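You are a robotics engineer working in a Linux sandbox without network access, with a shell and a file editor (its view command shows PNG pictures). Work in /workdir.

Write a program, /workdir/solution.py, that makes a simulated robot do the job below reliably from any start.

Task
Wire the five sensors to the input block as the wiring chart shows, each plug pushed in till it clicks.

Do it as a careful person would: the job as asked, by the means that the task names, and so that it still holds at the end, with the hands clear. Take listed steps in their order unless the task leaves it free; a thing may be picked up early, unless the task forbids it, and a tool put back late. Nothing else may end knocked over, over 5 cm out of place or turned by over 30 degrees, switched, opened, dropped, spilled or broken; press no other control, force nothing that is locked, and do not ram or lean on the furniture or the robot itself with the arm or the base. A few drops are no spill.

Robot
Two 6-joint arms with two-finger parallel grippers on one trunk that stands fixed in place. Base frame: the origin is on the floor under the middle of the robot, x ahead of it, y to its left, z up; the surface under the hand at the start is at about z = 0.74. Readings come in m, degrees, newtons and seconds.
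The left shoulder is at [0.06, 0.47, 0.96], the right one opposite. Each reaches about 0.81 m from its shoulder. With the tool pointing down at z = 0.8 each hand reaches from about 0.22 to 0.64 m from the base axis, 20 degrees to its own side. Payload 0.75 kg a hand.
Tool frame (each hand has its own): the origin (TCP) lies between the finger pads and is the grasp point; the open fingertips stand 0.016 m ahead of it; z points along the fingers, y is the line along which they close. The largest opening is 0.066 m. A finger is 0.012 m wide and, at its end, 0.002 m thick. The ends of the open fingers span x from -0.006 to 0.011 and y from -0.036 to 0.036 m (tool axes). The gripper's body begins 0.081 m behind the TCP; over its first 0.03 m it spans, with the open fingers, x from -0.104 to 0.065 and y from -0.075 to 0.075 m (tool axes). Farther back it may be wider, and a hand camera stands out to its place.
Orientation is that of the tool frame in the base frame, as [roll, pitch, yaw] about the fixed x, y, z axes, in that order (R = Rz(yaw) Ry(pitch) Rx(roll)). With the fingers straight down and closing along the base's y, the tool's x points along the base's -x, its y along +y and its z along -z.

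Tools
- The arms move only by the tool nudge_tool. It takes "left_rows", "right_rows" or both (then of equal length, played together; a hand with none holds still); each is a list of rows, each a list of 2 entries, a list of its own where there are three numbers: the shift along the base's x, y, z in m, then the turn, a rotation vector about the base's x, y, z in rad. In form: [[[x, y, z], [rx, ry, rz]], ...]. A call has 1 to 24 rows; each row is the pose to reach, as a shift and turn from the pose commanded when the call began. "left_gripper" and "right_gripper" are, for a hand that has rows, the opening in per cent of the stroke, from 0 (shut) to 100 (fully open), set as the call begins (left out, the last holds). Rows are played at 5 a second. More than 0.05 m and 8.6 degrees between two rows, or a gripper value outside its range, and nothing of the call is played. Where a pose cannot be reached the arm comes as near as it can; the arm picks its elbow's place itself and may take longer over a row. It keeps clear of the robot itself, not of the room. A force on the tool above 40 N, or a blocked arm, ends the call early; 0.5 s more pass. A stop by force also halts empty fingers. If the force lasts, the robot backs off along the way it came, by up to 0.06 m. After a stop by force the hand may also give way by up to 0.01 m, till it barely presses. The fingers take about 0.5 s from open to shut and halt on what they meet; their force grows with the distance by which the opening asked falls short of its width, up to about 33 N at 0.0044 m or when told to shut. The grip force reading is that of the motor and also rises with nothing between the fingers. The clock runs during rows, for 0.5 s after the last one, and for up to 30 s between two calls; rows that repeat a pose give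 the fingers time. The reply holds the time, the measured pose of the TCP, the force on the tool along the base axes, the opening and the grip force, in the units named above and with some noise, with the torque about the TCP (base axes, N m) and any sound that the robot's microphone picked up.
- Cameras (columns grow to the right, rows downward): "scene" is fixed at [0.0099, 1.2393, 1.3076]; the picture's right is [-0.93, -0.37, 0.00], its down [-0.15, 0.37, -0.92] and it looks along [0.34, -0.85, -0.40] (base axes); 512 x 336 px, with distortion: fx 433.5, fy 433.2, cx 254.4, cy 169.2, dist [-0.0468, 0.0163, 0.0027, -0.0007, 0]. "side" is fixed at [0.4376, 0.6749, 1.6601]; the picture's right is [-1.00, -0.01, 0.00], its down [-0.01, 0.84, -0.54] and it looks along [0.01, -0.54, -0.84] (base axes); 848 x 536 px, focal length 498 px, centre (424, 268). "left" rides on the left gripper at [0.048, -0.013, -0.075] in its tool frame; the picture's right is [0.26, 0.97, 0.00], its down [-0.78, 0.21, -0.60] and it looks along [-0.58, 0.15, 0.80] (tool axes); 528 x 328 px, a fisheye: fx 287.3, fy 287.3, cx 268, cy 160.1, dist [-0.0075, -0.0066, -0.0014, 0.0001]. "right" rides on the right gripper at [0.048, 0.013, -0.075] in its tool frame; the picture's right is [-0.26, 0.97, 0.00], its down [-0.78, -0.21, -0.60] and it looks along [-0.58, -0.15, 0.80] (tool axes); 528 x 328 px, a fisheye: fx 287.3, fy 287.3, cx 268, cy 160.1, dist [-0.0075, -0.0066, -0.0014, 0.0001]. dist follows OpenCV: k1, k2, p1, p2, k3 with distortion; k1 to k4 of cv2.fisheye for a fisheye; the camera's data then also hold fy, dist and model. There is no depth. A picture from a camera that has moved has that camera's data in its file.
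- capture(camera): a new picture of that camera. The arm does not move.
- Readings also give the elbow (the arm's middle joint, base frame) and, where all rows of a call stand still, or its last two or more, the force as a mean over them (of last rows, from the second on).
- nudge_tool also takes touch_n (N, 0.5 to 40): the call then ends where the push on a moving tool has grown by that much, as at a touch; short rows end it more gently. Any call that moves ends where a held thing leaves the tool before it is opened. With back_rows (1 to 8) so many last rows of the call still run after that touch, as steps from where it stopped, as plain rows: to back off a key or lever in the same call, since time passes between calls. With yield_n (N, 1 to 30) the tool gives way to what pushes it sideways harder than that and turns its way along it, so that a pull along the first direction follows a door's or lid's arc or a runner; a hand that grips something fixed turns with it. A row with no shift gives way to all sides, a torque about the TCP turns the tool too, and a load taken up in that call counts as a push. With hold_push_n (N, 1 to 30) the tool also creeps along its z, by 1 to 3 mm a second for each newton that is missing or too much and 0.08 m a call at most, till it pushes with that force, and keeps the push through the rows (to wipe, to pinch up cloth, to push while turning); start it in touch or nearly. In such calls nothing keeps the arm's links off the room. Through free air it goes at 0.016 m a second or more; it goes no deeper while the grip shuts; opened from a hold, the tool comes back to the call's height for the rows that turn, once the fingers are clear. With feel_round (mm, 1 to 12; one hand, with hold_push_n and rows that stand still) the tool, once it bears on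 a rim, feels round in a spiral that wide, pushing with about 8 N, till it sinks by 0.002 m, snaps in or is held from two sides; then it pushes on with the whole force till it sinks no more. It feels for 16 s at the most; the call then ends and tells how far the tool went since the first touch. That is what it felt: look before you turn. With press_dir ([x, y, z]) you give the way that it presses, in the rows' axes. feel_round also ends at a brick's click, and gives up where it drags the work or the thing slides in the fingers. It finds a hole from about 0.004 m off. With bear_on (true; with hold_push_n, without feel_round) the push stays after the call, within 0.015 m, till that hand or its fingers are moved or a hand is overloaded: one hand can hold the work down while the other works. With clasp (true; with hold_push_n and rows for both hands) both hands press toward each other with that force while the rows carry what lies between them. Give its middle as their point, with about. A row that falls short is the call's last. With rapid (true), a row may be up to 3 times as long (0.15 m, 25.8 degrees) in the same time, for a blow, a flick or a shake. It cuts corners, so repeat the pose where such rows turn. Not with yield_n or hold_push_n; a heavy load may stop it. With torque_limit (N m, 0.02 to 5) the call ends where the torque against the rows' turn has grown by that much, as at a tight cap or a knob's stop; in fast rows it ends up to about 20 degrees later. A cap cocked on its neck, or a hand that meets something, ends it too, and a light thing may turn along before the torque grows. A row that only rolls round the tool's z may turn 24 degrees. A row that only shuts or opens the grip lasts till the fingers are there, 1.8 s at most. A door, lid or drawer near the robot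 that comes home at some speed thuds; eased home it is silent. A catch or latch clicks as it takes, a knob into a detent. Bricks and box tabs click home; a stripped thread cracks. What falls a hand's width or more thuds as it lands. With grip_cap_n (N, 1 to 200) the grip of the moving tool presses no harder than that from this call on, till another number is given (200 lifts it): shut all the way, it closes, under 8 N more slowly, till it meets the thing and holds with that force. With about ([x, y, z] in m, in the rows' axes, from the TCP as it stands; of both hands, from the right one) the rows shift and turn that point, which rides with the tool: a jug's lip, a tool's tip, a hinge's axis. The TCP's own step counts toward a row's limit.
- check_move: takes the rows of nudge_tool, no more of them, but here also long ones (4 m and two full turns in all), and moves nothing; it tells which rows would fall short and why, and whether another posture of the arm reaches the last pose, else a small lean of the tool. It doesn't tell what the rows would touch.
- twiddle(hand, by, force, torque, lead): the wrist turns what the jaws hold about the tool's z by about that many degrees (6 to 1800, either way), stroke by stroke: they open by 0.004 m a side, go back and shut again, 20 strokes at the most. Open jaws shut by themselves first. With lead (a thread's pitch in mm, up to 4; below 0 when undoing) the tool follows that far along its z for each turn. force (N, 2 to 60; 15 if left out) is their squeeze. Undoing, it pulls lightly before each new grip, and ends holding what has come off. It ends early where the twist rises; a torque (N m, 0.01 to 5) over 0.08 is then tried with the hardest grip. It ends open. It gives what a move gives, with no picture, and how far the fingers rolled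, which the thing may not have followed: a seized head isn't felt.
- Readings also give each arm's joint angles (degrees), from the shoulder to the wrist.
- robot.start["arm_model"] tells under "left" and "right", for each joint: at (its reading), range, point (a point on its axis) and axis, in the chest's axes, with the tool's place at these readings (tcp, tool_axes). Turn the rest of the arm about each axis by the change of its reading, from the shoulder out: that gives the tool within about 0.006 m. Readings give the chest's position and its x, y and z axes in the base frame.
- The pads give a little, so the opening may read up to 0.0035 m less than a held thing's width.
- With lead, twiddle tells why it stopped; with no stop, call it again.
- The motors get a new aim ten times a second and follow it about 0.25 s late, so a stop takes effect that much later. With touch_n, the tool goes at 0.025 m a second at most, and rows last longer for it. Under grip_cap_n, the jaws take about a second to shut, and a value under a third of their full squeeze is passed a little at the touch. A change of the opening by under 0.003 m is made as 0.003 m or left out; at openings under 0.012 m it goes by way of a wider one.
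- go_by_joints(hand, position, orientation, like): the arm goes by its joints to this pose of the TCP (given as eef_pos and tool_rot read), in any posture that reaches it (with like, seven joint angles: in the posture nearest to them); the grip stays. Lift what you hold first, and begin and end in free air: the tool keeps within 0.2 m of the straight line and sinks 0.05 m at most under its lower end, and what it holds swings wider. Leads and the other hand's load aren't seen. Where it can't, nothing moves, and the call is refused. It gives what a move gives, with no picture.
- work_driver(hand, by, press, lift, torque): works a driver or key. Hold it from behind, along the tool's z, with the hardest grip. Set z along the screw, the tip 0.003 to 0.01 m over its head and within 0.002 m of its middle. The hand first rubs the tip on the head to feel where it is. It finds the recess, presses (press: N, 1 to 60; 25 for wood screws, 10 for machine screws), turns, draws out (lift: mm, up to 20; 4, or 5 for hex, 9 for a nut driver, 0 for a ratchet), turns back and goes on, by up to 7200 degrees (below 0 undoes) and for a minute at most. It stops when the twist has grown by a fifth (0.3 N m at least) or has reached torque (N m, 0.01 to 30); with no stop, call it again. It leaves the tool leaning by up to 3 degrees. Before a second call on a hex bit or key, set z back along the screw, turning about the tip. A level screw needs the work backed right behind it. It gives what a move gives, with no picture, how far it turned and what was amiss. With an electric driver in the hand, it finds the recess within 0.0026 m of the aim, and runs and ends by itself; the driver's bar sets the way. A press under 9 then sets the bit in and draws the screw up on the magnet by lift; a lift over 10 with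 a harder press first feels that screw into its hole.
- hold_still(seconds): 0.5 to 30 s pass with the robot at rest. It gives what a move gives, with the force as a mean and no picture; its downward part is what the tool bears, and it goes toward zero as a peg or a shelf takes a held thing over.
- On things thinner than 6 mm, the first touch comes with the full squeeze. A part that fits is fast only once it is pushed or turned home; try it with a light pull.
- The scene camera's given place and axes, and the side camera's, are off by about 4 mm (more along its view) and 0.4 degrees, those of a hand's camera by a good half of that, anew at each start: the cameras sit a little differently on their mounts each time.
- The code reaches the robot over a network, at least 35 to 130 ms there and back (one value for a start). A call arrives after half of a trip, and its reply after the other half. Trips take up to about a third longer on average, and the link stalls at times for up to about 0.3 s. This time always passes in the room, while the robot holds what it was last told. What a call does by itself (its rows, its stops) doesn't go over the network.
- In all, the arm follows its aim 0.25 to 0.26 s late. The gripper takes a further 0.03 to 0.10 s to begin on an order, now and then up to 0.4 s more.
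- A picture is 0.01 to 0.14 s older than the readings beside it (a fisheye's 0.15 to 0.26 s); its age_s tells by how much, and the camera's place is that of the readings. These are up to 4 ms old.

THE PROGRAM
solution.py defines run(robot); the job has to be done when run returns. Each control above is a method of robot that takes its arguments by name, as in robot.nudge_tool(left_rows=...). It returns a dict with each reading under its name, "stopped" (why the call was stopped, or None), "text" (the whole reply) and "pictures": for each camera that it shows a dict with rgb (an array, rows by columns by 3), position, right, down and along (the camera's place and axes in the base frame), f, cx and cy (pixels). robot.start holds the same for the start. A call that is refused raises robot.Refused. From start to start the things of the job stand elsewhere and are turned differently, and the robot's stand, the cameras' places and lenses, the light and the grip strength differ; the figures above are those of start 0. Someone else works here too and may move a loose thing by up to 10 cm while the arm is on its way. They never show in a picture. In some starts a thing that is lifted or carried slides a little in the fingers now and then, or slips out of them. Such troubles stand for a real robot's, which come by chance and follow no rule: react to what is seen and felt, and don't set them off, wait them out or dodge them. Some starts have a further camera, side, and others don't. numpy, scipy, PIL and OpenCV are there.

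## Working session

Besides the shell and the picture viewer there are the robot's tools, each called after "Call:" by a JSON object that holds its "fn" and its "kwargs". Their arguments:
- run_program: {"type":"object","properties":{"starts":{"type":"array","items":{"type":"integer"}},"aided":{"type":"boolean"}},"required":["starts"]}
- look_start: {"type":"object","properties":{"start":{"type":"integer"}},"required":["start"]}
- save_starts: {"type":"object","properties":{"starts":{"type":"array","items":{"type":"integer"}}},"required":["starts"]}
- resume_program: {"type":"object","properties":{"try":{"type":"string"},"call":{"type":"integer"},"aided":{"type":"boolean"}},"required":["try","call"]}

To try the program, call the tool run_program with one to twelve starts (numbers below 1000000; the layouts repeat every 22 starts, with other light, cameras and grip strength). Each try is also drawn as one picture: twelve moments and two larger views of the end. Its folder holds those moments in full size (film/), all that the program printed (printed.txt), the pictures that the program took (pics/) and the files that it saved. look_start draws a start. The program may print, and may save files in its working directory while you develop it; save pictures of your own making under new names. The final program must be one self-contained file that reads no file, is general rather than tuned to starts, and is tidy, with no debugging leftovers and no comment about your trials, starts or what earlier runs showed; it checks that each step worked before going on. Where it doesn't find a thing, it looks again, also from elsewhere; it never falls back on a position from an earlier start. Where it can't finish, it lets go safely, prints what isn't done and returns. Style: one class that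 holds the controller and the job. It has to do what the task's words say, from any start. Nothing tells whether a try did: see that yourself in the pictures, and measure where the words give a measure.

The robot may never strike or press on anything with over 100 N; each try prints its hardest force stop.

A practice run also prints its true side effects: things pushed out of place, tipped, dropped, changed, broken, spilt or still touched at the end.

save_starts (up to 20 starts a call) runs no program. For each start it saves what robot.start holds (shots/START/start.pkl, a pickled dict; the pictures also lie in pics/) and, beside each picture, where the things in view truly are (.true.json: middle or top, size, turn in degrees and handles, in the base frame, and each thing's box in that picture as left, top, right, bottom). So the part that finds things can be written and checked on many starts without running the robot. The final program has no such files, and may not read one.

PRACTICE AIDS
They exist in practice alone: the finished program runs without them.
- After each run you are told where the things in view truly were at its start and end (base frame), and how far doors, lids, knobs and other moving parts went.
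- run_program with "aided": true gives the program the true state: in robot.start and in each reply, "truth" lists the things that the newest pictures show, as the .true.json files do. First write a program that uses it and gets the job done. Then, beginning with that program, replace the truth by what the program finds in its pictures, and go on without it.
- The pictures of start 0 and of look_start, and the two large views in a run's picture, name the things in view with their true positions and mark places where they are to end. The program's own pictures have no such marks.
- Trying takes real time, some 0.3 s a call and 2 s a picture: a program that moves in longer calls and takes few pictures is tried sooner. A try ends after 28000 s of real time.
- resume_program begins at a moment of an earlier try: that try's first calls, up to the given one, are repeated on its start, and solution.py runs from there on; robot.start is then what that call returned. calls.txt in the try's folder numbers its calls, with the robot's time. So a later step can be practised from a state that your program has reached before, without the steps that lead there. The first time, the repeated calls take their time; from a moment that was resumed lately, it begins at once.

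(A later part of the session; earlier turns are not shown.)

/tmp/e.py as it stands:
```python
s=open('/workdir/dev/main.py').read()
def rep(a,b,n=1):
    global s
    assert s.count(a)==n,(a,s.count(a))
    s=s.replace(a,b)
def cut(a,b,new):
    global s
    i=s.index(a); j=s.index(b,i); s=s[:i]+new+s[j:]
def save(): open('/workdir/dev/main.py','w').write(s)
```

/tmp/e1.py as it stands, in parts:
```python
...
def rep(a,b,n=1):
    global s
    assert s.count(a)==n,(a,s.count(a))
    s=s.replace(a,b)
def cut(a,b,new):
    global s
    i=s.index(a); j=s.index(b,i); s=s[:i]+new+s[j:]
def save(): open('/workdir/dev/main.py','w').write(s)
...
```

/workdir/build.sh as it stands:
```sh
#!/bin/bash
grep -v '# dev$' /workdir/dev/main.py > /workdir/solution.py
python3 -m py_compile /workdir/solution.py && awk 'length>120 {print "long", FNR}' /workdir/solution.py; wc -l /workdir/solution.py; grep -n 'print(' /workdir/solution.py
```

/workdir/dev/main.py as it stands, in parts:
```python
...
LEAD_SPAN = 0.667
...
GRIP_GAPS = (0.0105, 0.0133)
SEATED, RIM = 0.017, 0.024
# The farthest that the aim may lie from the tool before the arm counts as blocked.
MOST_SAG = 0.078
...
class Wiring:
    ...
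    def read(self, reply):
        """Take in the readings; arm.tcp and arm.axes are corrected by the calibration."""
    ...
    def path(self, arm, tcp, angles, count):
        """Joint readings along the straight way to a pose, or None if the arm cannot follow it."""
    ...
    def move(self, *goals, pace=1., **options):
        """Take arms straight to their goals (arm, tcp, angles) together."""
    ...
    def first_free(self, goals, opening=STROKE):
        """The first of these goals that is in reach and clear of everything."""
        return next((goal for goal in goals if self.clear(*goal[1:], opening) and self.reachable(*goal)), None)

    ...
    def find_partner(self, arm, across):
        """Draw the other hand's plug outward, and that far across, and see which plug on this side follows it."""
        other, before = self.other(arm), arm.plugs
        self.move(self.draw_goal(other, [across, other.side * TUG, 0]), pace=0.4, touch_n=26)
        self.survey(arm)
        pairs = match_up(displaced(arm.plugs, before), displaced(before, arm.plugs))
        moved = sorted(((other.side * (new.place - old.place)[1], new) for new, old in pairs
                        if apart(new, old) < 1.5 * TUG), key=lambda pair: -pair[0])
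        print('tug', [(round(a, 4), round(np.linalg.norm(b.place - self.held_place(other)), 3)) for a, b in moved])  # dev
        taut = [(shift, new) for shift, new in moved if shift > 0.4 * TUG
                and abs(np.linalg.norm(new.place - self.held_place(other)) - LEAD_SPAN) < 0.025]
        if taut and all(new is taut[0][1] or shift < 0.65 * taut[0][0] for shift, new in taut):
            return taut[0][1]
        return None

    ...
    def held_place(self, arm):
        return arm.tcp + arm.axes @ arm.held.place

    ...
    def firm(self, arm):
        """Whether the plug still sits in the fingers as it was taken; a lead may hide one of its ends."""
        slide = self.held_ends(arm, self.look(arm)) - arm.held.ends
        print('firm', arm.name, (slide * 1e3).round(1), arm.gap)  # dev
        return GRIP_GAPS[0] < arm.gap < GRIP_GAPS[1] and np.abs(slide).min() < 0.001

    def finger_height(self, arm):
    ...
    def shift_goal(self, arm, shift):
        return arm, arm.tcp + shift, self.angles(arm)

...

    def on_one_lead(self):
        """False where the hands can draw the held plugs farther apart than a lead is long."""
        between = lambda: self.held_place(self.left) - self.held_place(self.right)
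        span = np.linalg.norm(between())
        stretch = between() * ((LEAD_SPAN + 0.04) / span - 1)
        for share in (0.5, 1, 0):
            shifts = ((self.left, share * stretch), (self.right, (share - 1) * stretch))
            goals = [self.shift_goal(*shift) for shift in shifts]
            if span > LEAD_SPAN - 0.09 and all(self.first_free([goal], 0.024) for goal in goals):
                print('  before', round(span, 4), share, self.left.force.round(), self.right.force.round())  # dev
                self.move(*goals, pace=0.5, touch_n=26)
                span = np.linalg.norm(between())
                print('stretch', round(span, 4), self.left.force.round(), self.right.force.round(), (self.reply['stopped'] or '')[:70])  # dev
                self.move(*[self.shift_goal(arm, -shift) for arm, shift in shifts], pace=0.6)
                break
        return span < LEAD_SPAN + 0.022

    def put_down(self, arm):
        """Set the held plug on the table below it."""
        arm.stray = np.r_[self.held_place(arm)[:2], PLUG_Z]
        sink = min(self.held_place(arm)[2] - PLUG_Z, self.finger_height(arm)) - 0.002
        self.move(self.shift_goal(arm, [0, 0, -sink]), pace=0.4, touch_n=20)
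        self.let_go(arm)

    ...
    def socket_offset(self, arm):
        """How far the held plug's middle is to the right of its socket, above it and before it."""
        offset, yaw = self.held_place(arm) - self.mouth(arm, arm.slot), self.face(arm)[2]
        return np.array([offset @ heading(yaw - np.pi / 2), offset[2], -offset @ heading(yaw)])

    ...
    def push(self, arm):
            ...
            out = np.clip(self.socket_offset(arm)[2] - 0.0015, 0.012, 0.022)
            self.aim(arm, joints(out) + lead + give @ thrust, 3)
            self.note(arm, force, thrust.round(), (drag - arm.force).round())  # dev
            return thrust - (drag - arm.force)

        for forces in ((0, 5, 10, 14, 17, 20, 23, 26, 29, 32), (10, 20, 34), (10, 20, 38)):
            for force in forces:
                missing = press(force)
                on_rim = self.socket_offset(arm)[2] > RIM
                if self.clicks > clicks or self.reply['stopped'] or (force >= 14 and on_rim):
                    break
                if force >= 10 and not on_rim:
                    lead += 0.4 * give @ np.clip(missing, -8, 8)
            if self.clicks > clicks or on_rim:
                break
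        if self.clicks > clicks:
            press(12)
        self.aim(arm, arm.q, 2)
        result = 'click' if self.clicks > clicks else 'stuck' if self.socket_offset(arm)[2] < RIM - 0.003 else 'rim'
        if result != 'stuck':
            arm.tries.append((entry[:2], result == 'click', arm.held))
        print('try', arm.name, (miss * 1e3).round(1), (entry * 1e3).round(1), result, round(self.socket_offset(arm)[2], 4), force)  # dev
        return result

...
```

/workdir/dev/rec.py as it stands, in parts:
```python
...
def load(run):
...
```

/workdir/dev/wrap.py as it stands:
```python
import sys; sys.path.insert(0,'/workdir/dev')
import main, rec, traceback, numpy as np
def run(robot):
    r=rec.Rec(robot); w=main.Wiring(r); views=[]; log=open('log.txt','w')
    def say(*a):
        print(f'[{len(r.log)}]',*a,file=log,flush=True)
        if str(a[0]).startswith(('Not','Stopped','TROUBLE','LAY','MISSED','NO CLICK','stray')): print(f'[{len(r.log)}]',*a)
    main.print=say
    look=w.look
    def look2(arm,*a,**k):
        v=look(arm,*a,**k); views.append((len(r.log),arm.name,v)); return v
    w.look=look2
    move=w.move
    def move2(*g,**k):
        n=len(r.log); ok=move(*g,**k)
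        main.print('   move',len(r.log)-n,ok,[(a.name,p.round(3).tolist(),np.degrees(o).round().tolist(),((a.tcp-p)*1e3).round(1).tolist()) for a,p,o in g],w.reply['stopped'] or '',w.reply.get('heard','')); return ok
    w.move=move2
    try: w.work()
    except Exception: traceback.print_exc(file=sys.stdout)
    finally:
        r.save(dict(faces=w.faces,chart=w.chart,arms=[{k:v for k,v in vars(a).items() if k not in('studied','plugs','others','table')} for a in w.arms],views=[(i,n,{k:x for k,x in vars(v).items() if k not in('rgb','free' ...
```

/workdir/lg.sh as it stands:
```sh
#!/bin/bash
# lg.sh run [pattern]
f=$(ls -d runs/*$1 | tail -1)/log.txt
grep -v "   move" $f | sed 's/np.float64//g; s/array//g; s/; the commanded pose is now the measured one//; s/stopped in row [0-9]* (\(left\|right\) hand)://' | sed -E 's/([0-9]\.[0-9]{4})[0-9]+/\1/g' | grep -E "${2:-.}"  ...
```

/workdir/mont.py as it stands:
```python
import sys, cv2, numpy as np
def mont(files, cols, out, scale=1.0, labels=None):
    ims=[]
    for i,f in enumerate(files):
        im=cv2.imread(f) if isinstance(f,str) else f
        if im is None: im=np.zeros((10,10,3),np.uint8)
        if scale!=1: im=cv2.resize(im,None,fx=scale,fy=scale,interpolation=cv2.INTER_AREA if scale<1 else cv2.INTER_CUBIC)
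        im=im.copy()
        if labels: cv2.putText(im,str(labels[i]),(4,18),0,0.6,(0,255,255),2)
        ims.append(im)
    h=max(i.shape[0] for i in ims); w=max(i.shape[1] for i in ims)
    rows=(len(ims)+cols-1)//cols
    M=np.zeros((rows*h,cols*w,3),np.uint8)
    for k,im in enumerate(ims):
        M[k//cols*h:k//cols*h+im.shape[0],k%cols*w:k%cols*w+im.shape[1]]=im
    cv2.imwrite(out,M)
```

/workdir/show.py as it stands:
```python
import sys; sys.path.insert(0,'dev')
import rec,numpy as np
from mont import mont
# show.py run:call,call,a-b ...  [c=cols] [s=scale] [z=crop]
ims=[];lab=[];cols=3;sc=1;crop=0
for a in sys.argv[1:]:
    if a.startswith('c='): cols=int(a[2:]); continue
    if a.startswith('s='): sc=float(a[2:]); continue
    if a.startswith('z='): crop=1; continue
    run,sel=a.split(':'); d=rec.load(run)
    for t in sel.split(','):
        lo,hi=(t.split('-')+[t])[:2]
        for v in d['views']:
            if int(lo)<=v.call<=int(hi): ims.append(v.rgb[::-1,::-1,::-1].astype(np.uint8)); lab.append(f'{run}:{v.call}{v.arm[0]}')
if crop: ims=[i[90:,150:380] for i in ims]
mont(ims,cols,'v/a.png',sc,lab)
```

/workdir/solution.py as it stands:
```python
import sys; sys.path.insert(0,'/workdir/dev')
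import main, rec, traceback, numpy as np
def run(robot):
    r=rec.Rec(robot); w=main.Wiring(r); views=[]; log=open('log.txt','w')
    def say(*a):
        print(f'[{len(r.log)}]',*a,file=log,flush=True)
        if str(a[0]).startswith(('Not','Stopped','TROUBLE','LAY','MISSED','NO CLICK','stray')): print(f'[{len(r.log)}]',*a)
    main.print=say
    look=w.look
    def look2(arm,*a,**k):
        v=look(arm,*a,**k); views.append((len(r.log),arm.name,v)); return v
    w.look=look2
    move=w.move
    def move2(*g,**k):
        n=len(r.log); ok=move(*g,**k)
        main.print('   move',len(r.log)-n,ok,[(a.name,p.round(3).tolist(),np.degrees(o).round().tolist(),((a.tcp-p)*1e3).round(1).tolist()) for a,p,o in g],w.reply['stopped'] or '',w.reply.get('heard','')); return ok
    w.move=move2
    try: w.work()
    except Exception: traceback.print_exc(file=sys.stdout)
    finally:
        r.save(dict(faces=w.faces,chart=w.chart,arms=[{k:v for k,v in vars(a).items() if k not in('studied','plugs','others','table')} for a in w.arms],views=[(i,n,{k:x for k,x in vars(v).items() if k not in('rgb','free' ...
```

```bash
cd /workdir; cat > dev/t37.py <<'EOF'
import glob,re,numpy as np,sys
meds=[];res=[];rows=[]
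for f in sorted(glob.glob('runs/0[123]*/log.txt')):
    t=open(f).read().replace('np.float64','')
    tugs=[eval(m) for m in re.findall(r'\] tug (\[.*\])',t)]
    tugs=[x for x in tugs if x and len(x[0])==2]
    s=[x[0][1] for x in tugs if x[0][0]>0.012 and 0.6<x[0][1]<0.73]
    if len(s)<3: continue
    m=np.median(s); meds.append(m); res+= [a-m for a in s]
    st=[float(a) for a in re.findall(r'\] stretch ([0-9.]+)',t)]
    yw=re.findall(r'\] (left|right) \d+ \[ ?(\S+) +(\S+) +([^\s\]]+) *\]',t)
    y={a:float(d) for a,b,c,d in yw}
    rows.append((m,y.get('left',0)-y.get('right',0)))
    odd=[(x) for x in tugs if sum(a>0.012 for a,b in x)>1 or (x[0][0]>0.012 and abs(x[0][1]-m)>0.012)]
    if odd or st: print(f[5:-8],round(m,3),odd,st and round(np.median(st)-m,3))
print(len(meds),np.mean(meds),np.std(meds),min(meds),max(meds)); print(np.percentile(res,[0,1,5,50,95,99,100]).round(4))
r=np.array(rows); p=np.polyfit(r[:,1],r[:,0],1); print(p,np.std(r[:,0]-np.polyval(p,r[:,1])),np.degrees(r[:,1].std()))
EOF
python3 dev/t37.py
```

```text
011_start4 0.664 [[(0.0313, 0.634)], [(0.0148, 0.744)], [(0.0224, 0.746)]] []
011_start7 0.672 [[(0.029, 0.576)]] []
014_start0 0.671 [[(0.0158, 0.65)]] []
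014_start4 0.668 [[(0.0212, 0.668), (0.0179, 0.601)], [(0.0224, 0.655)]] []
016_start1 0.649 [[(0.0193, 0.67), (0.0068, 0.505)], [(0.0349, 0.666)], [(0.0182, 0.556)], [(0.0307, 0.556), (0.0136, 0.664)], [(0.0122, 0.635)]] []
016_start21 0.653 [[(0.0282, 0.656), (0.013, 0.641), (-0.0003, 0.656)], [(0.0302, 0.639)]] []
017_start5 0.662 [[(0.034, 0.65)]] []
019_start52 0.667 [[(0.0218, 0.668), (0.0129, 0.599)]] []
019_start61 0.668 [[(0.0131, 0.794), (0.0103, 0.663)], [(0.0295, 0.793), (0.0265, 0.664)]] []
023_start215 0.67 [[(0.0141, 0.793), (0.0109, 0.662)], [(0.0283, 0.793), (0.0259, 0.663)], [(0.0397, 0.643), (0.0164, 0.667), (0.0057, 0.643), (-0.0176, 0.667)], [(0.0158, 0.597)], [(0.0176, 0.598)]] []
023_start218 0.672 [[(0.0204, 0.656)]] []
030_start205 0.669 [] 0.012
030_start215 0.667 [[(0.0132, 0.796), (0.0114, 0.663)], [(0.0284, 0.795), (0.0256, 0.665)]] 0.012
030_start218 0.669 [] 0.012
030_start300 0.661 [] 0.009
030_start301 0.686 [] 0.005
030_start302 0.664 [] 0.01
030_start303 0.67 [[(0.0126, 0.794), (0.0096, 0.662)], [(0.0291, 0.795), (0.0278, 0.664)]] 0.009
030_start304 0.663 [] 0.011
030_start305 0.672 [] 0.009
030_start311 0.652 [] 0.013
68 0.6668235294117648 0.007761028540975793 0.649 0.688
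[-0.03   -0.0152 -0.007   0.      0.004   0.0076  0.021 ]
[0.3854917 0.667552 ] 0.003327020621709114 1.042157606847352
```

```bash
cd /workdir; ./lg.sh 030_start303 "." 200 | sed -n '/=====/,$p' | awk '{n=substr($1,2)+0; if ((n>=60&&n<=140)||(n>=284&&n<=293)||(n>=380&&n<=470)) print}' | cut -c1-190 | grep -v "survey\|close"
```

```text
[66] tug [((0.0291), (0.795)), ((0.0278), (0.664))]
[68] pick right (([ 0.358 , -0.1327,  0.747 ]), -99, (0.9)) ((0.14), (0.0), (([-99.,  10.,   0.]), (0.0207), (0.0)))
[74]   lowest 0.0002 gap 0.0119 [-0. -0. 10.]
[75]   place [-0.7  4.8 10.8] ends [-0.4 -1. ]
[77]   before 0.6415 0.5 [ 4.  1. -5.] [-0.  1. -5.]
[78] stretch 0.6792 [-5. -9.  4.] [ 5. 14. -4.] 
[80] TROUBLE a plug slipped out of the right hand
[80] Trying again: a plug slipped out of the right hand.
[84] stray right [ 0.358 -0.12   0.812] [ 0.352 -0.138  0.747]
[88] pick right (([ 0.3524, -0.14  ,  0.747 ]), -106, (0.9)) ((0.14), (0.0), (([-106.,   10.,    0.]), (0.0207), (0.0)))
[94]   lowest 0.0002 gap 0.0121 [-0.  0.  8.]
[95]   place [ 0.5  3.3 10.5] ends [-1.1 -1.5]
[97]   before 0.6193 0.5 [-6.  1. -0.] [ 1.  1. -5.]
[98] stretch 0.6777 [-2. -9. -6.] [ 6. 14. -2.] 
[104] firm left [ 0.5 -1. ] 0.0119
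[105] firm right [ 0. -0.] 0.0119
[106] push left 2 0.033   [-32.4  -0.2  -0.7] [ 0.4 -0.2  0.1] [-6.  3.  1.]
[107] push left 2 0.0305   [-29.4  -0.2   0.3] [0.3 0.  0. ] [-2.  1.  3.]
[108] push left 2 0.028   [-28.6   0.9  -0. ] [0.3 0.  0. ] [-6.  2.  2.]
[109] push left 2 0   [-25.6  -0.5  -1.5] [-0.5 -0.7  0.1] [-11.   4.   2.] [0. 0. 0.] [ 4. -1. -1.]
[110] push left 2 5   [-25.5  -0.5  -1.6] [-0.3 -0.7  0.1] [-17.   4.   3.] [ 5. -0.  0.] [11. -1. -2.]
[111] push left 2 10   [-25.4  -0.4  -1.6] [-0.3 -0.8  0.1] [-20.   4.   2.] [10. -0.  0.] [14. -0. -1.]
[112] push left 2 14   [-25.3  -0.4  -1.7] [-0.2 -0.7  0.1] [-21.   2.   3.] [14. -0.  0.] [15.  1. -2.]
[113] try left [0. 0.] [-0.5 -0.  28.6] rim 0.0256 14
[113] NO CLICK left rim
[116] firm left [ 0.5 -1. ] 0.0119
[117] push left 2 0.033   [-32.9  -0.6   0.6] [ 0.1 -0.1  0. ] [-6.  3.  0.]
[118] push left 2 0.0305   [-30.6  -0.3  -0.2] [ 0.1 -0.1  0. ] [-6.  3.  1.]
[119] push left 2 0.028   [-28.   -0.5   0.1] [ 0.2 -0.1  0. ] [-7.  3.  0.]
[120] push left 2 0   [-25.8  -1.1  -1.6] [-0.5 -0.9  0.2] [-12.   4.   2.] [0. 0. 0.] [ 4. -1. -2.]
[121] push left 2 5   [-25.6  -1.1  -1.6] [-0.3 -1.   0.2] [-15.   4.   4.] [ 5. -0.  0.] [ 8. -0. -4.]
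[122] push left 2 10   [-25.5  -0.9  -1.7] [-0.4 -1.1  0.2] [-24.   6.   4.] [10. -0.  0.] [17. -3. -4.]
[123] push left 2 14   [-25.5  -0.9  -1.7] [-0.4 -1.1  0.2] [-25.   4.   3.] [14. -0.  0.] [18. -1. -3.]
[124] try left [1.2 0. ] [ 1.   0.1 28. ] rim 0.0258 14
[124] NO CLICK left rim
[127] firm left [ 0.5 -1. ] 0.0119
[128] push left 2 0.033   [-33.7   0.6   1.7] [ 0.   0.1 -0.1] [-6.  3.  1.]
[129] push left 2 0.0305   [-30.1   0.9   1.9] [ 0.1  0.  -0.2] [-6.  4.  1.]
[130] push left 2 0.028   [-28.2   0.1   1.3] [ 0.1  0.  -0.2] [-6.  3.  1.]
[131] push left 2 0   [-23.5   0.5   1. ] [ 0.  -0.3  0.1] [-11.   4.   6.] [0. 0. 0.] [ 4. -1. -5.]
[132] push left 2 5   [-22.3   0.4   1.2] [ 0.  -0.3  0.2] [-10.   2.   3.] [ 5. -0.  0.] [ 4.  1. -2.]
[133] push left 2 10   [-21.    0.5   0.9] [ 0.2 -0.2  0.3] [-14.   2.   2.] [10. -0.  0.] [ 8.  1. -1.]
[134] push left 2 14   [-20.5   0.7   0.9] [-0.2 -0.2  0.3] [-22.   3.   0.] [14. -0.  0.] [15.  0.  1.]
[135] push left 2 17   [-18.8   0.8   1. ] [-0.2  0.   0.3] [-23.   5.  -2.] [17. -0.  0.] [16. -1.  3.]
[136] push left 2 20  snap [-15.8   1.    1.1] [-0.2  0.1  0.3] [-27.   4.  -0.] [20. -0.  0.] [21. -1.  1.]
[137] push left 2 12   [-15.8   0.7   1.1] [0.  0.  0.2] [-22.   4.   4.] [12. -0.  0.] [16. -1. -3.]
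[138] try left [-0.5  1.8] [ 0.3  1.3 28.2] click 0.0161 20
[284]   before 0.6448 0.5 [-4.  4.  2.] [-0. -1. -5.]
[285] stretch 0.6787 [  7. -12.  -4.] [ 4. 11. -3.] 
[291] firm left [-9.8  3.5] 0.0119
[291] LAY DOWN left [0.32  0.455 0.765]
[291] The left hand lays its plug down to take it anew.
[380] stretch 0.6805 [  5. -12.  -3.] [ 4. 16. -3.] 
[386] firm left [0. 0.] 0.0124
[387] firm right [-2.7 -1. ] 0.0119
[388] push left 1 0.033   [-33.8   0.1   1. ] [ 0.1 -0.   0.1] [-6.  1.  0.]
[389] push left 1 0.0305   [-31.    0.5   0.8] [ 0.2 -0.2 -0.3] [-6.  3.  3.]
[390] push left 1 0.028   [-28.3  -0.    0.8] [ 0.2 -0.  -0.3] [-7.  3.  1.]
[391] push left 1 0   [-23.4   0.1   0.2] [ 0.2 -0.1 -0.3] [-9.  3.  4.] [0. 0. 0.] [ 2.  0. -2.]
[392] push left 1 5   [-22.    0.3   0.5] [ 0.1 -0.  -0. ] [-10.   2.   1.] [ 5. -0.  0.] [2. 1. 1.]
[393] push left 1 10   [-19.7   0.4   0.5] [-0.1  0.1  0.1] [-15.   2.   0.] [10. -0.  0.] [8. 1. 1.]
[394] push left 1 14  snap [-15.9   0.4   0.7] [-0.1  0.5 -0. ] [-22.   2.  -0.] [14. -0.  0.] [15.  0.  2.]
[395] push left 1 12   [-15.8   0.5   0.8] [-0.2 -0.1  0.2] [-24.   3.   0.] [12. -0.  0.] [17. -1.  1.]
[396] try left [0.2 1. ] [ 0.5  0.8 28.3] click 0.016 14
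[399] push right 3 0.033   [-32.9  -0.2  -0.2] [ 0.1 -0.2 -0. ] [-2. -3.  2.]
[400] push right 3 0.0305   [-31.6  -0.3  -0.1] [ 0.  -0.2 -0. ] [-6. -5.  1.]
[401] push right 3 0.028   [-28.1   0.1   0.4] [ 0.  -0.1  0.1] [-6. -5.  2.]
[402] push right 3 0   [-21.8  -0.2   0.1] [ 0.  -0.1  0.1] [-7. -4.  2.] [0. 0. 0.] [ 1. -0. -0.]
[403] push right 3 5   [-21.8   0.3  -0.3] [-0.3  0.  -0.2] [-13.  -7.   2.] [ 5. -0.  0.] [ 8.  3. -1.]
[404] push right 3 10   [-21.5  -0.   -0.5] [-0.3  0.  -0.2] [-16.  -4.   3.] [10. -0.  0.] [10. -1. -1.]
[405] push right 3 14   [-21.1  -0.2  -1.1] [-0.2  0.  -0.2] [-20.  -5.   1.] [14. -0.  0.] [14.  0.  0.]
[406] push right 3 17   [-20.8  -0.4  -1.3] [-0.1  0.1 -0.2] [-20.  -4.  -1.] [17. -0.  0.] [14. -0.  2.]
[407] push right 3 20   [-19.7  -0.8  -2.1] [ 0.1  0.2 -0.3] [-26.  -6.  -2.] [20. -0.  0.] [20.  1.  3.]
[408] push right 3 23   [-18.   -1.6  -3.3] [ 0.8  0.2 -0.4] [-26.  -3.  -2.] [23. -0.  0.] [20. -1.  4.]
[409] push right 3 26   [-6.8 -5.8 -0.2] [-0.3  1.5 -0. ] [-28.  -5.  -1.] [26. -0.  0.] [22. -0.  3.]
[410] push right 3 29  the force on the tool passed   [-7.9 -4.  -0.3] [-0.1  1.  -0.4] [0. 2. 1.] [29. -0.  0.] [-6. -6.  0.]
[411] push right 3 10   [-7.6 -4.6 -0.5] [-0.1  0.7 -0.3] [-19.  -7.   5.] [10. -0.  0.] [13.  2. -4.]
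[412] push right 3 20   [-7.  -5.6 -0.5] [-0.1  0.7 -0.5] [-30.  -7.   4.] [20. -0.  0.] [24.  2. -3.]
[413] push right 3 34  the force on the tool passed   [-7.8 -4.  -0.4] [-0.   0.7 -0.6] [-0.  1. -0.] [34. -0.  0.] [-6. -6.  2.]
[414] push right 3 10   [-7.5 -4.5 -0.8] [-0.1  0.6 -0.4] [-14.  -4.   4.] [10. -0.  0.] [ 8. -1. -3.]
[415] push right 3 20   [-7.2 -5.2 -0.7] [-0.1  0.5 -0.4] [-25.  -2.   4.] [20. -0.  0.] [19. -3. -3.]
[416] push right 3 38  the force on the tool passed   [-8.1 -3.2 -0.9] [-0.1  0.4 -0.4] [ 0.  1. -1.] [38.  5.  0.] [-6. -6.  2.]
[417] try right [0.5 0. ] [ 0.1  0.4 28.1] stuck 0.0081 38
[417] NO CLICK right stuck
[419] LAY DOWN right [ 0.299 -0.196  0.765]
[419] The right hand lays its plug down to take it anew.
[430] stray right [ 0.301 -0.2    0.747] [ 0.286 -0.204  0.747]
[432] pick right (([ 0.2874, -0.2038,  0.747 ]), -129, (0.93)) (0.0, (0.14), (([-129.,   10.,   -6.]), (0.024), (0.0)))
[438]   lowest 0.0002 gap 0.0124 [2. 1. 7.]
[439]   place [-0.5  0.7 12. ] ends [ 0.1 -0.4]
[446] firm right [-0. -0.] 0.0124
[447] push right 3 0.033   [-33.5   0.5   0. ] [-0.2 -0.   0.2] [-6. -5.  1.]
[448] push right 3 0.0305   [-29.9   0.1   0.1] [-0.2  0.1  0.2] [-5. -4.  0.]
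[449] push right 3 0.028   [-28.    0.3   0.1] [-0.2  0.1  0.2] [-5. -5.  2.]
[450] push right 3 0   [-23.6   0.1  -0.4] [ 0.1  0.  -0.1] [-6. -6.  0.] [0. 0. 0.] [-0.  1.  1.]
[451] push right 3 5   [-21.3  -0.3  -0.4] [ 0.2  0.  -0.2] [-7. -2.  0.] [ 5. -0.  0.] [ 1. -3.  1.]
[452] push right 3 10   [-18.6  -0.8  -0.2] [ 0.4  0.1 -0.2] [-15.  -5.  -1.] [10. -0.  0.] [9. 0. 2.]
[453] push right 3 14  snap [-14.1  -0.9  -0.4] [ 0.3  0.3 -0.3] [-15.  -1.  -0.] [14. -0.  0.] [ 9. -4.  1.]
[454] push right 3 12   [-14.1  -0.8  -0.4] [ 0.2  0.2 -0.3] [-21.  -6.   4.] [12. -0.  0.] [15.  2. -3.]
[455] try right [0.5 0. ] [ 0.   0.1 28. ] click 0.0142 14
[457] ===== DISC 6
[467] pick left (([0.2416, 0.3767, 0.747 ]), 90, (0.93)) (0.0, (0.57), (([90., 10., 12.]), (0.024), (0.0)))
```

```bash
cd /workdir; for r in runs/030_* runs/023_* ; do echo "${r#runs/} $(./lg.sh ${r#runs/} "firm" 170 | sed -E 's/\[[0-9]+\] firm (l|r)[a-z]* (\[.*\]).*/\1\2/; s/ +/ /g; s/\[ /[/' | tr '\n' ' ')"; done
```

```text
030_start205 l[-0.3 -0.3] r[0. 0.2] l[-0.2 0. ] r[-0. 0.3] l[-0.3 -0.3] r[-0.3 -0. ] l[0. -0.] r[0. 0.3] l[0. 0.] r[0. 0.] 
030_start215 l[-0. -0.] r[-0.3 0. ] l[-0. -0.] r[0. 0.] l[0. 0.] r[0. 0.3] l[-0. -0.] r[0. 0.3] l[-0.2 0. ] r[-0. -0.] 
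030_start218 l[-0. -0.] r[-0.5 -0.3] l[-0.2 0. ] r[-0.3 -3.8] l[-0. -0.] r[-0.3 -0.3] l[0. -0.2] r[0. -3.5] l[-0. -0.3] r[0. -0.2] 
030_start300 l[-0. -0.] r[-0.2 0.3] l[0. 0.] r[0. 0.2] l[0. -0.2] r[0. 0.2] l[-0. -0.] r[0. 0.3] l[-0.2 -0.2] r[-0. -0.] 
030_start301 
030_start302 l[0. 0.] r[0. 0.3] l[0. -0.2] r[-0. -0.] l[-0.2 -0.2] r[0. 0.] l[-0. -0.3] r[0. 0.] l[0. 0.] r[0. 0.] 
030_start303 l[0.5 -1. ] r[0. -0.] l[0.5 -1. ] l[0.5 -1. ] l[-1.3 -0.5] r[0. -0.2] l[-9.8 3.5] l[-0.3 -0.3] r[-0. -0.] l[0. 0.] r[-2.7 -1. ] r[-0. -0.] l[0. 0.] r[-0. -0.] 
030_start304 l[-0.3 0.2] r[-0.2 0.3] l[0. 0.] r[0. 0.] l[-0.3 -0. ] r[0. -0.2] l[-0. -0.] r[-0. 0.] l[-0. -0.] r[0. 0.] 
030_start305 l[-0. -0.] r[-2. 0.] l[-0. 0.2] r[-0. -0.] l[-3.5 0. ] r[-0.3 0. ] l[-3. -0.2] l[-0.2 0. ] r[0. 0.] l[0. 0.] r[-0. 0.2] 
030_start311 l[-0. -0.] r[0. 0.2] l[-0. -0.] r[0. 0.] l[-0.2 0. ] r[-0. -0.] l[-0. -0.] r[0. 0.] l[-0.2 0. ] r[-0. -0.] 
023_start133 l[-0.1 0.1] r[0.1 0.2] l[-0.2 0.1] r[-0.2 -0.3] r[-1.2 -0.1] r[0.1 -0. ] l[-0.1 -0.3] r[0.1 0.2] l[-0.2 0.1] r[-0.2 0.1] l[-0.3 -0.1] r[-0.1 0.2] 
023_start205 l[-0.2 -0.2] r[0. 0.3] r[-0.1 0.2] r[0. 0.3] r[0. 0.] r[-0.2 0.1] r[-0.3 -0. ] r[-0.5 -0.2] r[-1. -0.] r[-0.3 -0.8] r[-0.5 -0.5] r[-0.2 0. ] r[0. 0.] r[0. 0.] r[-0.2 0.2] 
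023_start209 l[-0.2 -0. ] r[-0. -0.] l[-0.2 0. ] r[-0. -0.] l[-0. -0.] r[-0.2 0.3] l[-0.1 0.2] r[0. 0.] l[-0.2 -0.2] r[0. 0.2] 
023_start210 l[-0.1 -0.3] r[-0.3 -0. ] l[-0.3 -0. ] r[0. 0.3] l[-3. 0.] r[0. 0.] l[0.1 0.2] r[-0. -0.] l[-0.2 -0.1] r[-0.1 -0.1] 
023_start211 l[0. 0.1] r[-0.2 0. ] l[-0.1 0.2] r[0.1 0.6] l[-0.1 -0.1] r[0. 0.3] l[-0.1 -0. ] r[-0. 0.3] l[-0. 0.] r[0. 0.3] 
023_start212 l[-0. 0.2] r[-0. 0.] l[-0.2 0. ] r[-0.3 0.2] l[0.2 -0. ] r[0.3 0.4] l[-0. 0.2] r[0.3 0.3] l[0. 0.] r[-0. 0.2] 
023_start213 l[0.1 -0.1] r[0.2 0.3] l[0.3 -0.2] r[-0. 0.3] l[-0.1 0.6] r[-0.1 0.2] l[0.1 0.1] r[0. 0.2] l[-0. -0.] r[0. 0.3] 
023_start214 l[0.1 0.2] r[-0. 0.] l[-0. -0.] r[0.3 0. ] l[-0. -0.] r[0. 0.] l[-0. 0.2] r[0.1 0.1] l[0.1 0.1] r[0. 0.] 
023_start215 l[-0.5 -0.2] r[0.1 0.1] l[0.1 0.2] r[-0.2 0.2] l[0. 0.1] r[0.1 0.1] l[-3. -4.6] l[-0.2 0. ] r[-0.2 0. ] l[0. 0.1] r[-0.2 0. ] 
023_start216 l[-0. 0.1] r[-0.3 0.2] l[-0.3 -0. ] r[-0.1 0.2] l[0.1 -0.1] r[0.3 0.3] l[0.2 0. ] r[0. 0.3] l[0.4 0.3] r[0. -0.] 
023_start217 l[0. -0.1] r[0.1 0.1] l[-0.2 0.1] r[0. 0.3] l[0.1 -0.2] r[0. 0.1] l[0. 0.1] r[0. 0.1] l[-0. -0.] r[0. 0.1] 
023_start218 l[-0. -0.] r[-0.7 -0.3] l[0. 0.] r[-0.3 -0.4] l[-0.2 -0.3] r[-0.2 -0.4] l[-0.3 0. ] r[-0.2 -1.5] l[-0.2 -0.2] r[0.2 -0.3] r[-0.3 -0.4] 
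```

```bash
cd /workdir; python3 show.py 030_start303:75,95,105,283,291,387,418 c=4 s=0.8; python3 - <<'EOF'
import sys; sys.path.insert(0,'dev')
import rec
d=rec.load('030_start303')
print([(v.call,v.arm) for v in d['views'] if getattr(v,'tag','')=='held'])
for i in range(73,82):
    n,k,r=d['log'][i]; print(i+1,n,r['right_finger_gap'],r['right_grip_force'],r['right_eef_pos'],r['right_ft_force'],r['stopped'])
EOF
```

```text
[(52, 'left'), (75, 'right'), (95, 'right'), (104, 'left'), (105, 'right'), (116, 'left'), (127, 'left'), (176, 'right'), (212, 'left'), (221, 'left'), (222, 'right'), (267, 'left'), (282, 'right'), (291, 'left'), (311, 'left'), (320, 'left'), (321, 'right'), (362, 'right'), (377, 'left'), (386, 'left'), (387, 'right'), (439, 'right'), (446, 'right'), (474, 'left'), (484, 'right'), (491, 'left'), (492, 'right')]
74 nudge_tool 0.0119 31.0 [0.3581, -0.1159, 0.7574] [-0.2, -0.1, 9.5] NoneTraceback (most recent call last):
  File "<stdin>", line 6, in <module>
KeyError: 'right_finger_gap'
```

View /workdir/v/a.png

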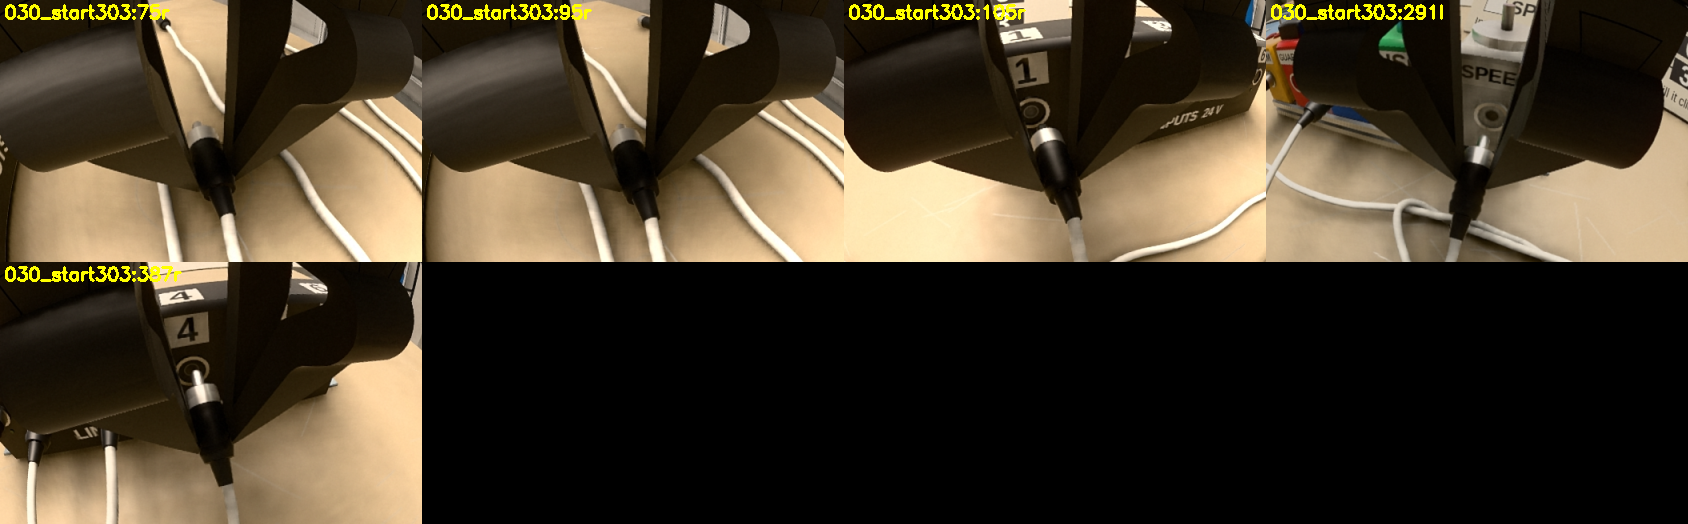

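```bash
cd /workdir; cat runs/019_*/log.txt runs/02[0-9]_*/log.txt runs/030_*/log.txt | grep "\] try" | sed 's/np.float64//g' | awk '{print $(NF-2), $(NF-1), $NF}' > /tmp/tries.txt; python3 - <<'EOF'
import numpy as np
L=[l.split() for l in open('/tmp/tries.txt')]
for k in ('click','stuck','rim'):
    try:
        a=np.array([[float(b),float(c)] for r,b,c in L if r==k]); print(k,len(a),np.percentile(a[:,0],[0,1,5,50,95,100]),np.percentile(a[:,1],[0,5,50,95,99,100]))
    except Exception as e: print(k,e)
print([l for l in L if l[0]=='stuck'])
EOF
python3 show.py 030_start303:362,387,439,446,267,291 c=3 s=2 z=1
```

```text
click 411 [0.0109  0.01193 0.0135  0.015   0.0164  0.0177 ] [10.  14.  18.  26.  29.6 30. ]
stuck 11 [0.0081  0.009   0.0126  0.0189  0.02045 0.0208 ] [18.  20.  22.  30.  36.4 38. ]
rim 19 [0.0215   0.021626 0.02213  0.0248   0.02618  0.0269  ] [14. 14. 18. 22. 22. 22.]
[['stuck', '0.0208', '22'], ['stuck', '0.0171', '22'], ['stuck', '0.0198', '22'], ['stuck', '0.0186', '22'], ['stuck', '0.0194', '22'], ['stuck', '0.0189', '22'], ['stuck', '0.0192', '22'], ['stuck', '0.0201', '22'], ['stuck', '0.0171', '22'], ['stuck', '0.0185', '18'], ['stuck', '0.0081', '38']]
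```

```bash
cd /workdir; grep -A4 "before" runs/030_start311/log.txt | sed 's/np.float64//g' | cut -c1-260 | head -24
```

```text
[70]   before 0.6311 0.5 [-5.  2.  1.] [-1. -1. -5.]
[71]    move 1 True [('left', [0.476, 0.359, 0.778], [86.0, 10.0, -18.0], [-3.7, -21.4, 0.7]), ('right', [0.476, -0.344, 0.77], [-93.0, 11.0, -1.0], [-3.2, 22.7, 2.5])]  
[71] stretch 0.6623 [  6. -11.  -5.] [ 7. 10. -5.] 
[72]    move 1 True [('left', [0.472, 0.3, 0.779], [84.0, 9.0, -18.0], [3.3, 20.8, -0.1]), ('right', [0.473, -0.283, 0.773], [-90.0, 10.0, 0.0], [3.2, -21.6, -0.2])]  
[73]    move 1 True [('left', [0.476, 0.311, 0.828], [86.0, 10.0, -18.0], [0.7, 0.6, -3.2]), ('right', [0.477, -0.295, 0.825], [-92.0, 10.0, -0.0], [0.9, -0.7, -1.8])]  
--
[139]   before 0.6314 0.5 [-6.  5.  1.] [-1. -1. -6.]
[140]    move 1 True [('left', [0.47, 0.3, 0.774], [87.0, 10.0, -0.0], [-7.5, -22.3, -1.8]), ('right', [0.442, -0.403, 0.773], [-91.0, 10.0, -0.0], [-2.5, 20.1, 1.7])]  
[140] stretch 0.6642 [  8. -13.  -4.] [ 7.  9. -3.] 
[141]    move 1 True [('left', [0.461, 0.24, 0.772], [85.0, 9.0, -0.0], [7.4, 22.7, 0.6]), ('right', [0.441, -0.345, 0.775], [-89.0, 9.0, 0.0], [2.7, -18.1, 0.2])]  
[142]    move 1 True [('left', [0.468, 0.253, 0.825], [87.0, 10.0, 0.0], [1.3, -0.6, -4.1]), ('right', [0.443, -0.353, 0.825], [-91.0, 10.0, -0.0], [0.9, -1.1, -2.3])]  
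--
[203]   before 0.6328 0.5 [-1.  1. -7.] [-5. -4.  1.]
[204]    move 1 True [('left', [0.388, 0.388, 0.774], [88.0, 10.0, 0.0], [-0.2, -20.8, 1.5]), ('right', [0.373, -0.314, 0.775], [-84.0, 10.0, 0.0], [-2.8, 18.4, 2.0])]  
[204] stretch 0.6675 [  5. -12.  -4.] [ 6. 13. -4.] 
[205]    move 1 True [('left', [0.388, 0.33, 0.775], [86.0, 9.0, -1.0], [0.6, 20.9, -1.2]), ('right', [0.371, -0.259, 0.777], [-82.0, 9.0, 1.0], [3.4, -19.1, -2.2])]  
[206]    move 1 True [('left', [0.388, 0.341, 0.825], [88.0, 10.0, -0.0], [-0.3, -0.2, -1.5]), ('right', [0.375, -0.268, 0.825], [-84.0, 10.0, 0.0], [-0.0, -0.3, -0.5])]  
--
[270]   before 0.6282 0.5 [-1.  1. -5.] [-4. -2.  1.]
[271]    move 1 True [('left', [0.359, 0.306, 0.773], [81.0, 10.0, 0.0], [-3.0, -19.8, 5.0]), ('right', [0.411, -0.396, 0.776], [-81.0, 10.0, -0.0], [-3.3, 21.8, 1.3])]  
[271] stretch 0.665 [  6. -14.  -5.] [ 4. 12. -4.] 
[272]    move 1 True [('left', [0.359, 0.246, 0.778], [80.0, 9.0, -1.0], [2.7, 18.5, -2.6]), ('right', [0.405, -0.335, 0.777], [-79.0, 9.0, 1.0], [0.3, -21.0, -1.8])]  
[273]    move 1 True [('left', [0.362, 0.255, 0.825], [81.0, 10.0, -0.0], [0.6, 0.5, -1.4]), ('right', [0.405, -0.346, 0.825], [-81.0, 10.0, -0.0], [2.4, -1.3, -0.3])]  
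```

```bash
cd /workdir; cat /tmp/e.py - > /tmp/e1.py <<'EOF'
cut("    def on_one_lead(self):","    def put_down(self, arm):",'''    def on_one_lead(self):
        """Draw the held plugs apart till their lead holds the hands back; False if they get too far apart for one."""
        between = lambda: self.held_place(self.left) - self.held_place(self.right)
        goals = lambda shifts: [self.shift_goal(arm, shift) for arm, shift in zip(self.arms, shifts)]
        while (span := np.linalg.norm(between())) < LEAD_SPAN + 0.05:
            step = min(0.06, LEAD_SPAN + 0.075 - span)
            shares = [np.outer([share, share - 1], between() * step / span) for share in (0.5, 1, 0)]
            free = [shifts for shifts in shares if all(self.first_free([goal], 0.024) for goal in goals(shifts))]
            if not free:
                return True
            print('  before', round(span, 4), round(step, 3), len(free), self.left.force.round(), self.right.force.round())  # dev
            self.move(*goals(free[0]), pace=0.5, touch_n=26)
            print('stretch', round(np.linalg.norm(between()), 4), round(span + step - np.linalg.norm(between()), 4), self.left.force.round(), self.right.force.round(), (self.reply['stopped'] or '')[:70])  # dev
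            if np.linalg.norm(between()) < span + step - 0.016:
                self.move(*goals(-free[0]), pace=0.6)
                return True
        return False

''')
rep("- LEAD_SPAN) < 0.025]","- LEAD_SPAN) < 0.032]")
rep("np.abs(slide).min() < 0.001\n","np.abs(slide).min() < 0.0009\n")
rep("SEATED, RIM = 0.017, 0.024\n","""# How far a held plug's middle is before the face on the rim, when seated, and when the fingers have slid along it.
RIM, SEATED, SLID = 0.024, 0.017, 0.0095
""")
rep("""                on_rim = self.socket_offset(arm)[2] > RIM
                if self.clicks > clicks or self.reply['stopped'] or (force >= 14 and on_rim):
                    break
                if force >= 10 and not on_rim:
                    lead += 0.4 * give @ np.clip(missing, -8, 8)
            if self.clicks > clicks or on_rim:
                break
""","""                entering = SLID < self.socket_offset(arm)[2] < RIM
                if self.clicks > clicks or self.reply['stopped'] or (force >= 14 and not entering):
                    break
                if force >= 10 and entering:
                    lead += 0.4 * give @ np.clip(missing, -8, 8)
            if self.clicks > clicks or not entering:
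                break
""")
save()
EOF
python3 /tmp/e1.py; ./build.sh; python3 --version; cp dev/wrap.py solution.py
```

```text
1333 /workdir/solution.py
1008:            print(f'The {arm.name} hand missed a plug.')
1142:        print(f'The {arm.name} hand lays its plug down to take it anew.')
1266:                print(f'A plug has come out of the {arm.device}.')
1297:                print(f'Trying again: {error}.')
1325:            print(f'Stopped: {error}.')
1329:                print(f'Not wired: {name}.')
Python 3.13.15
```

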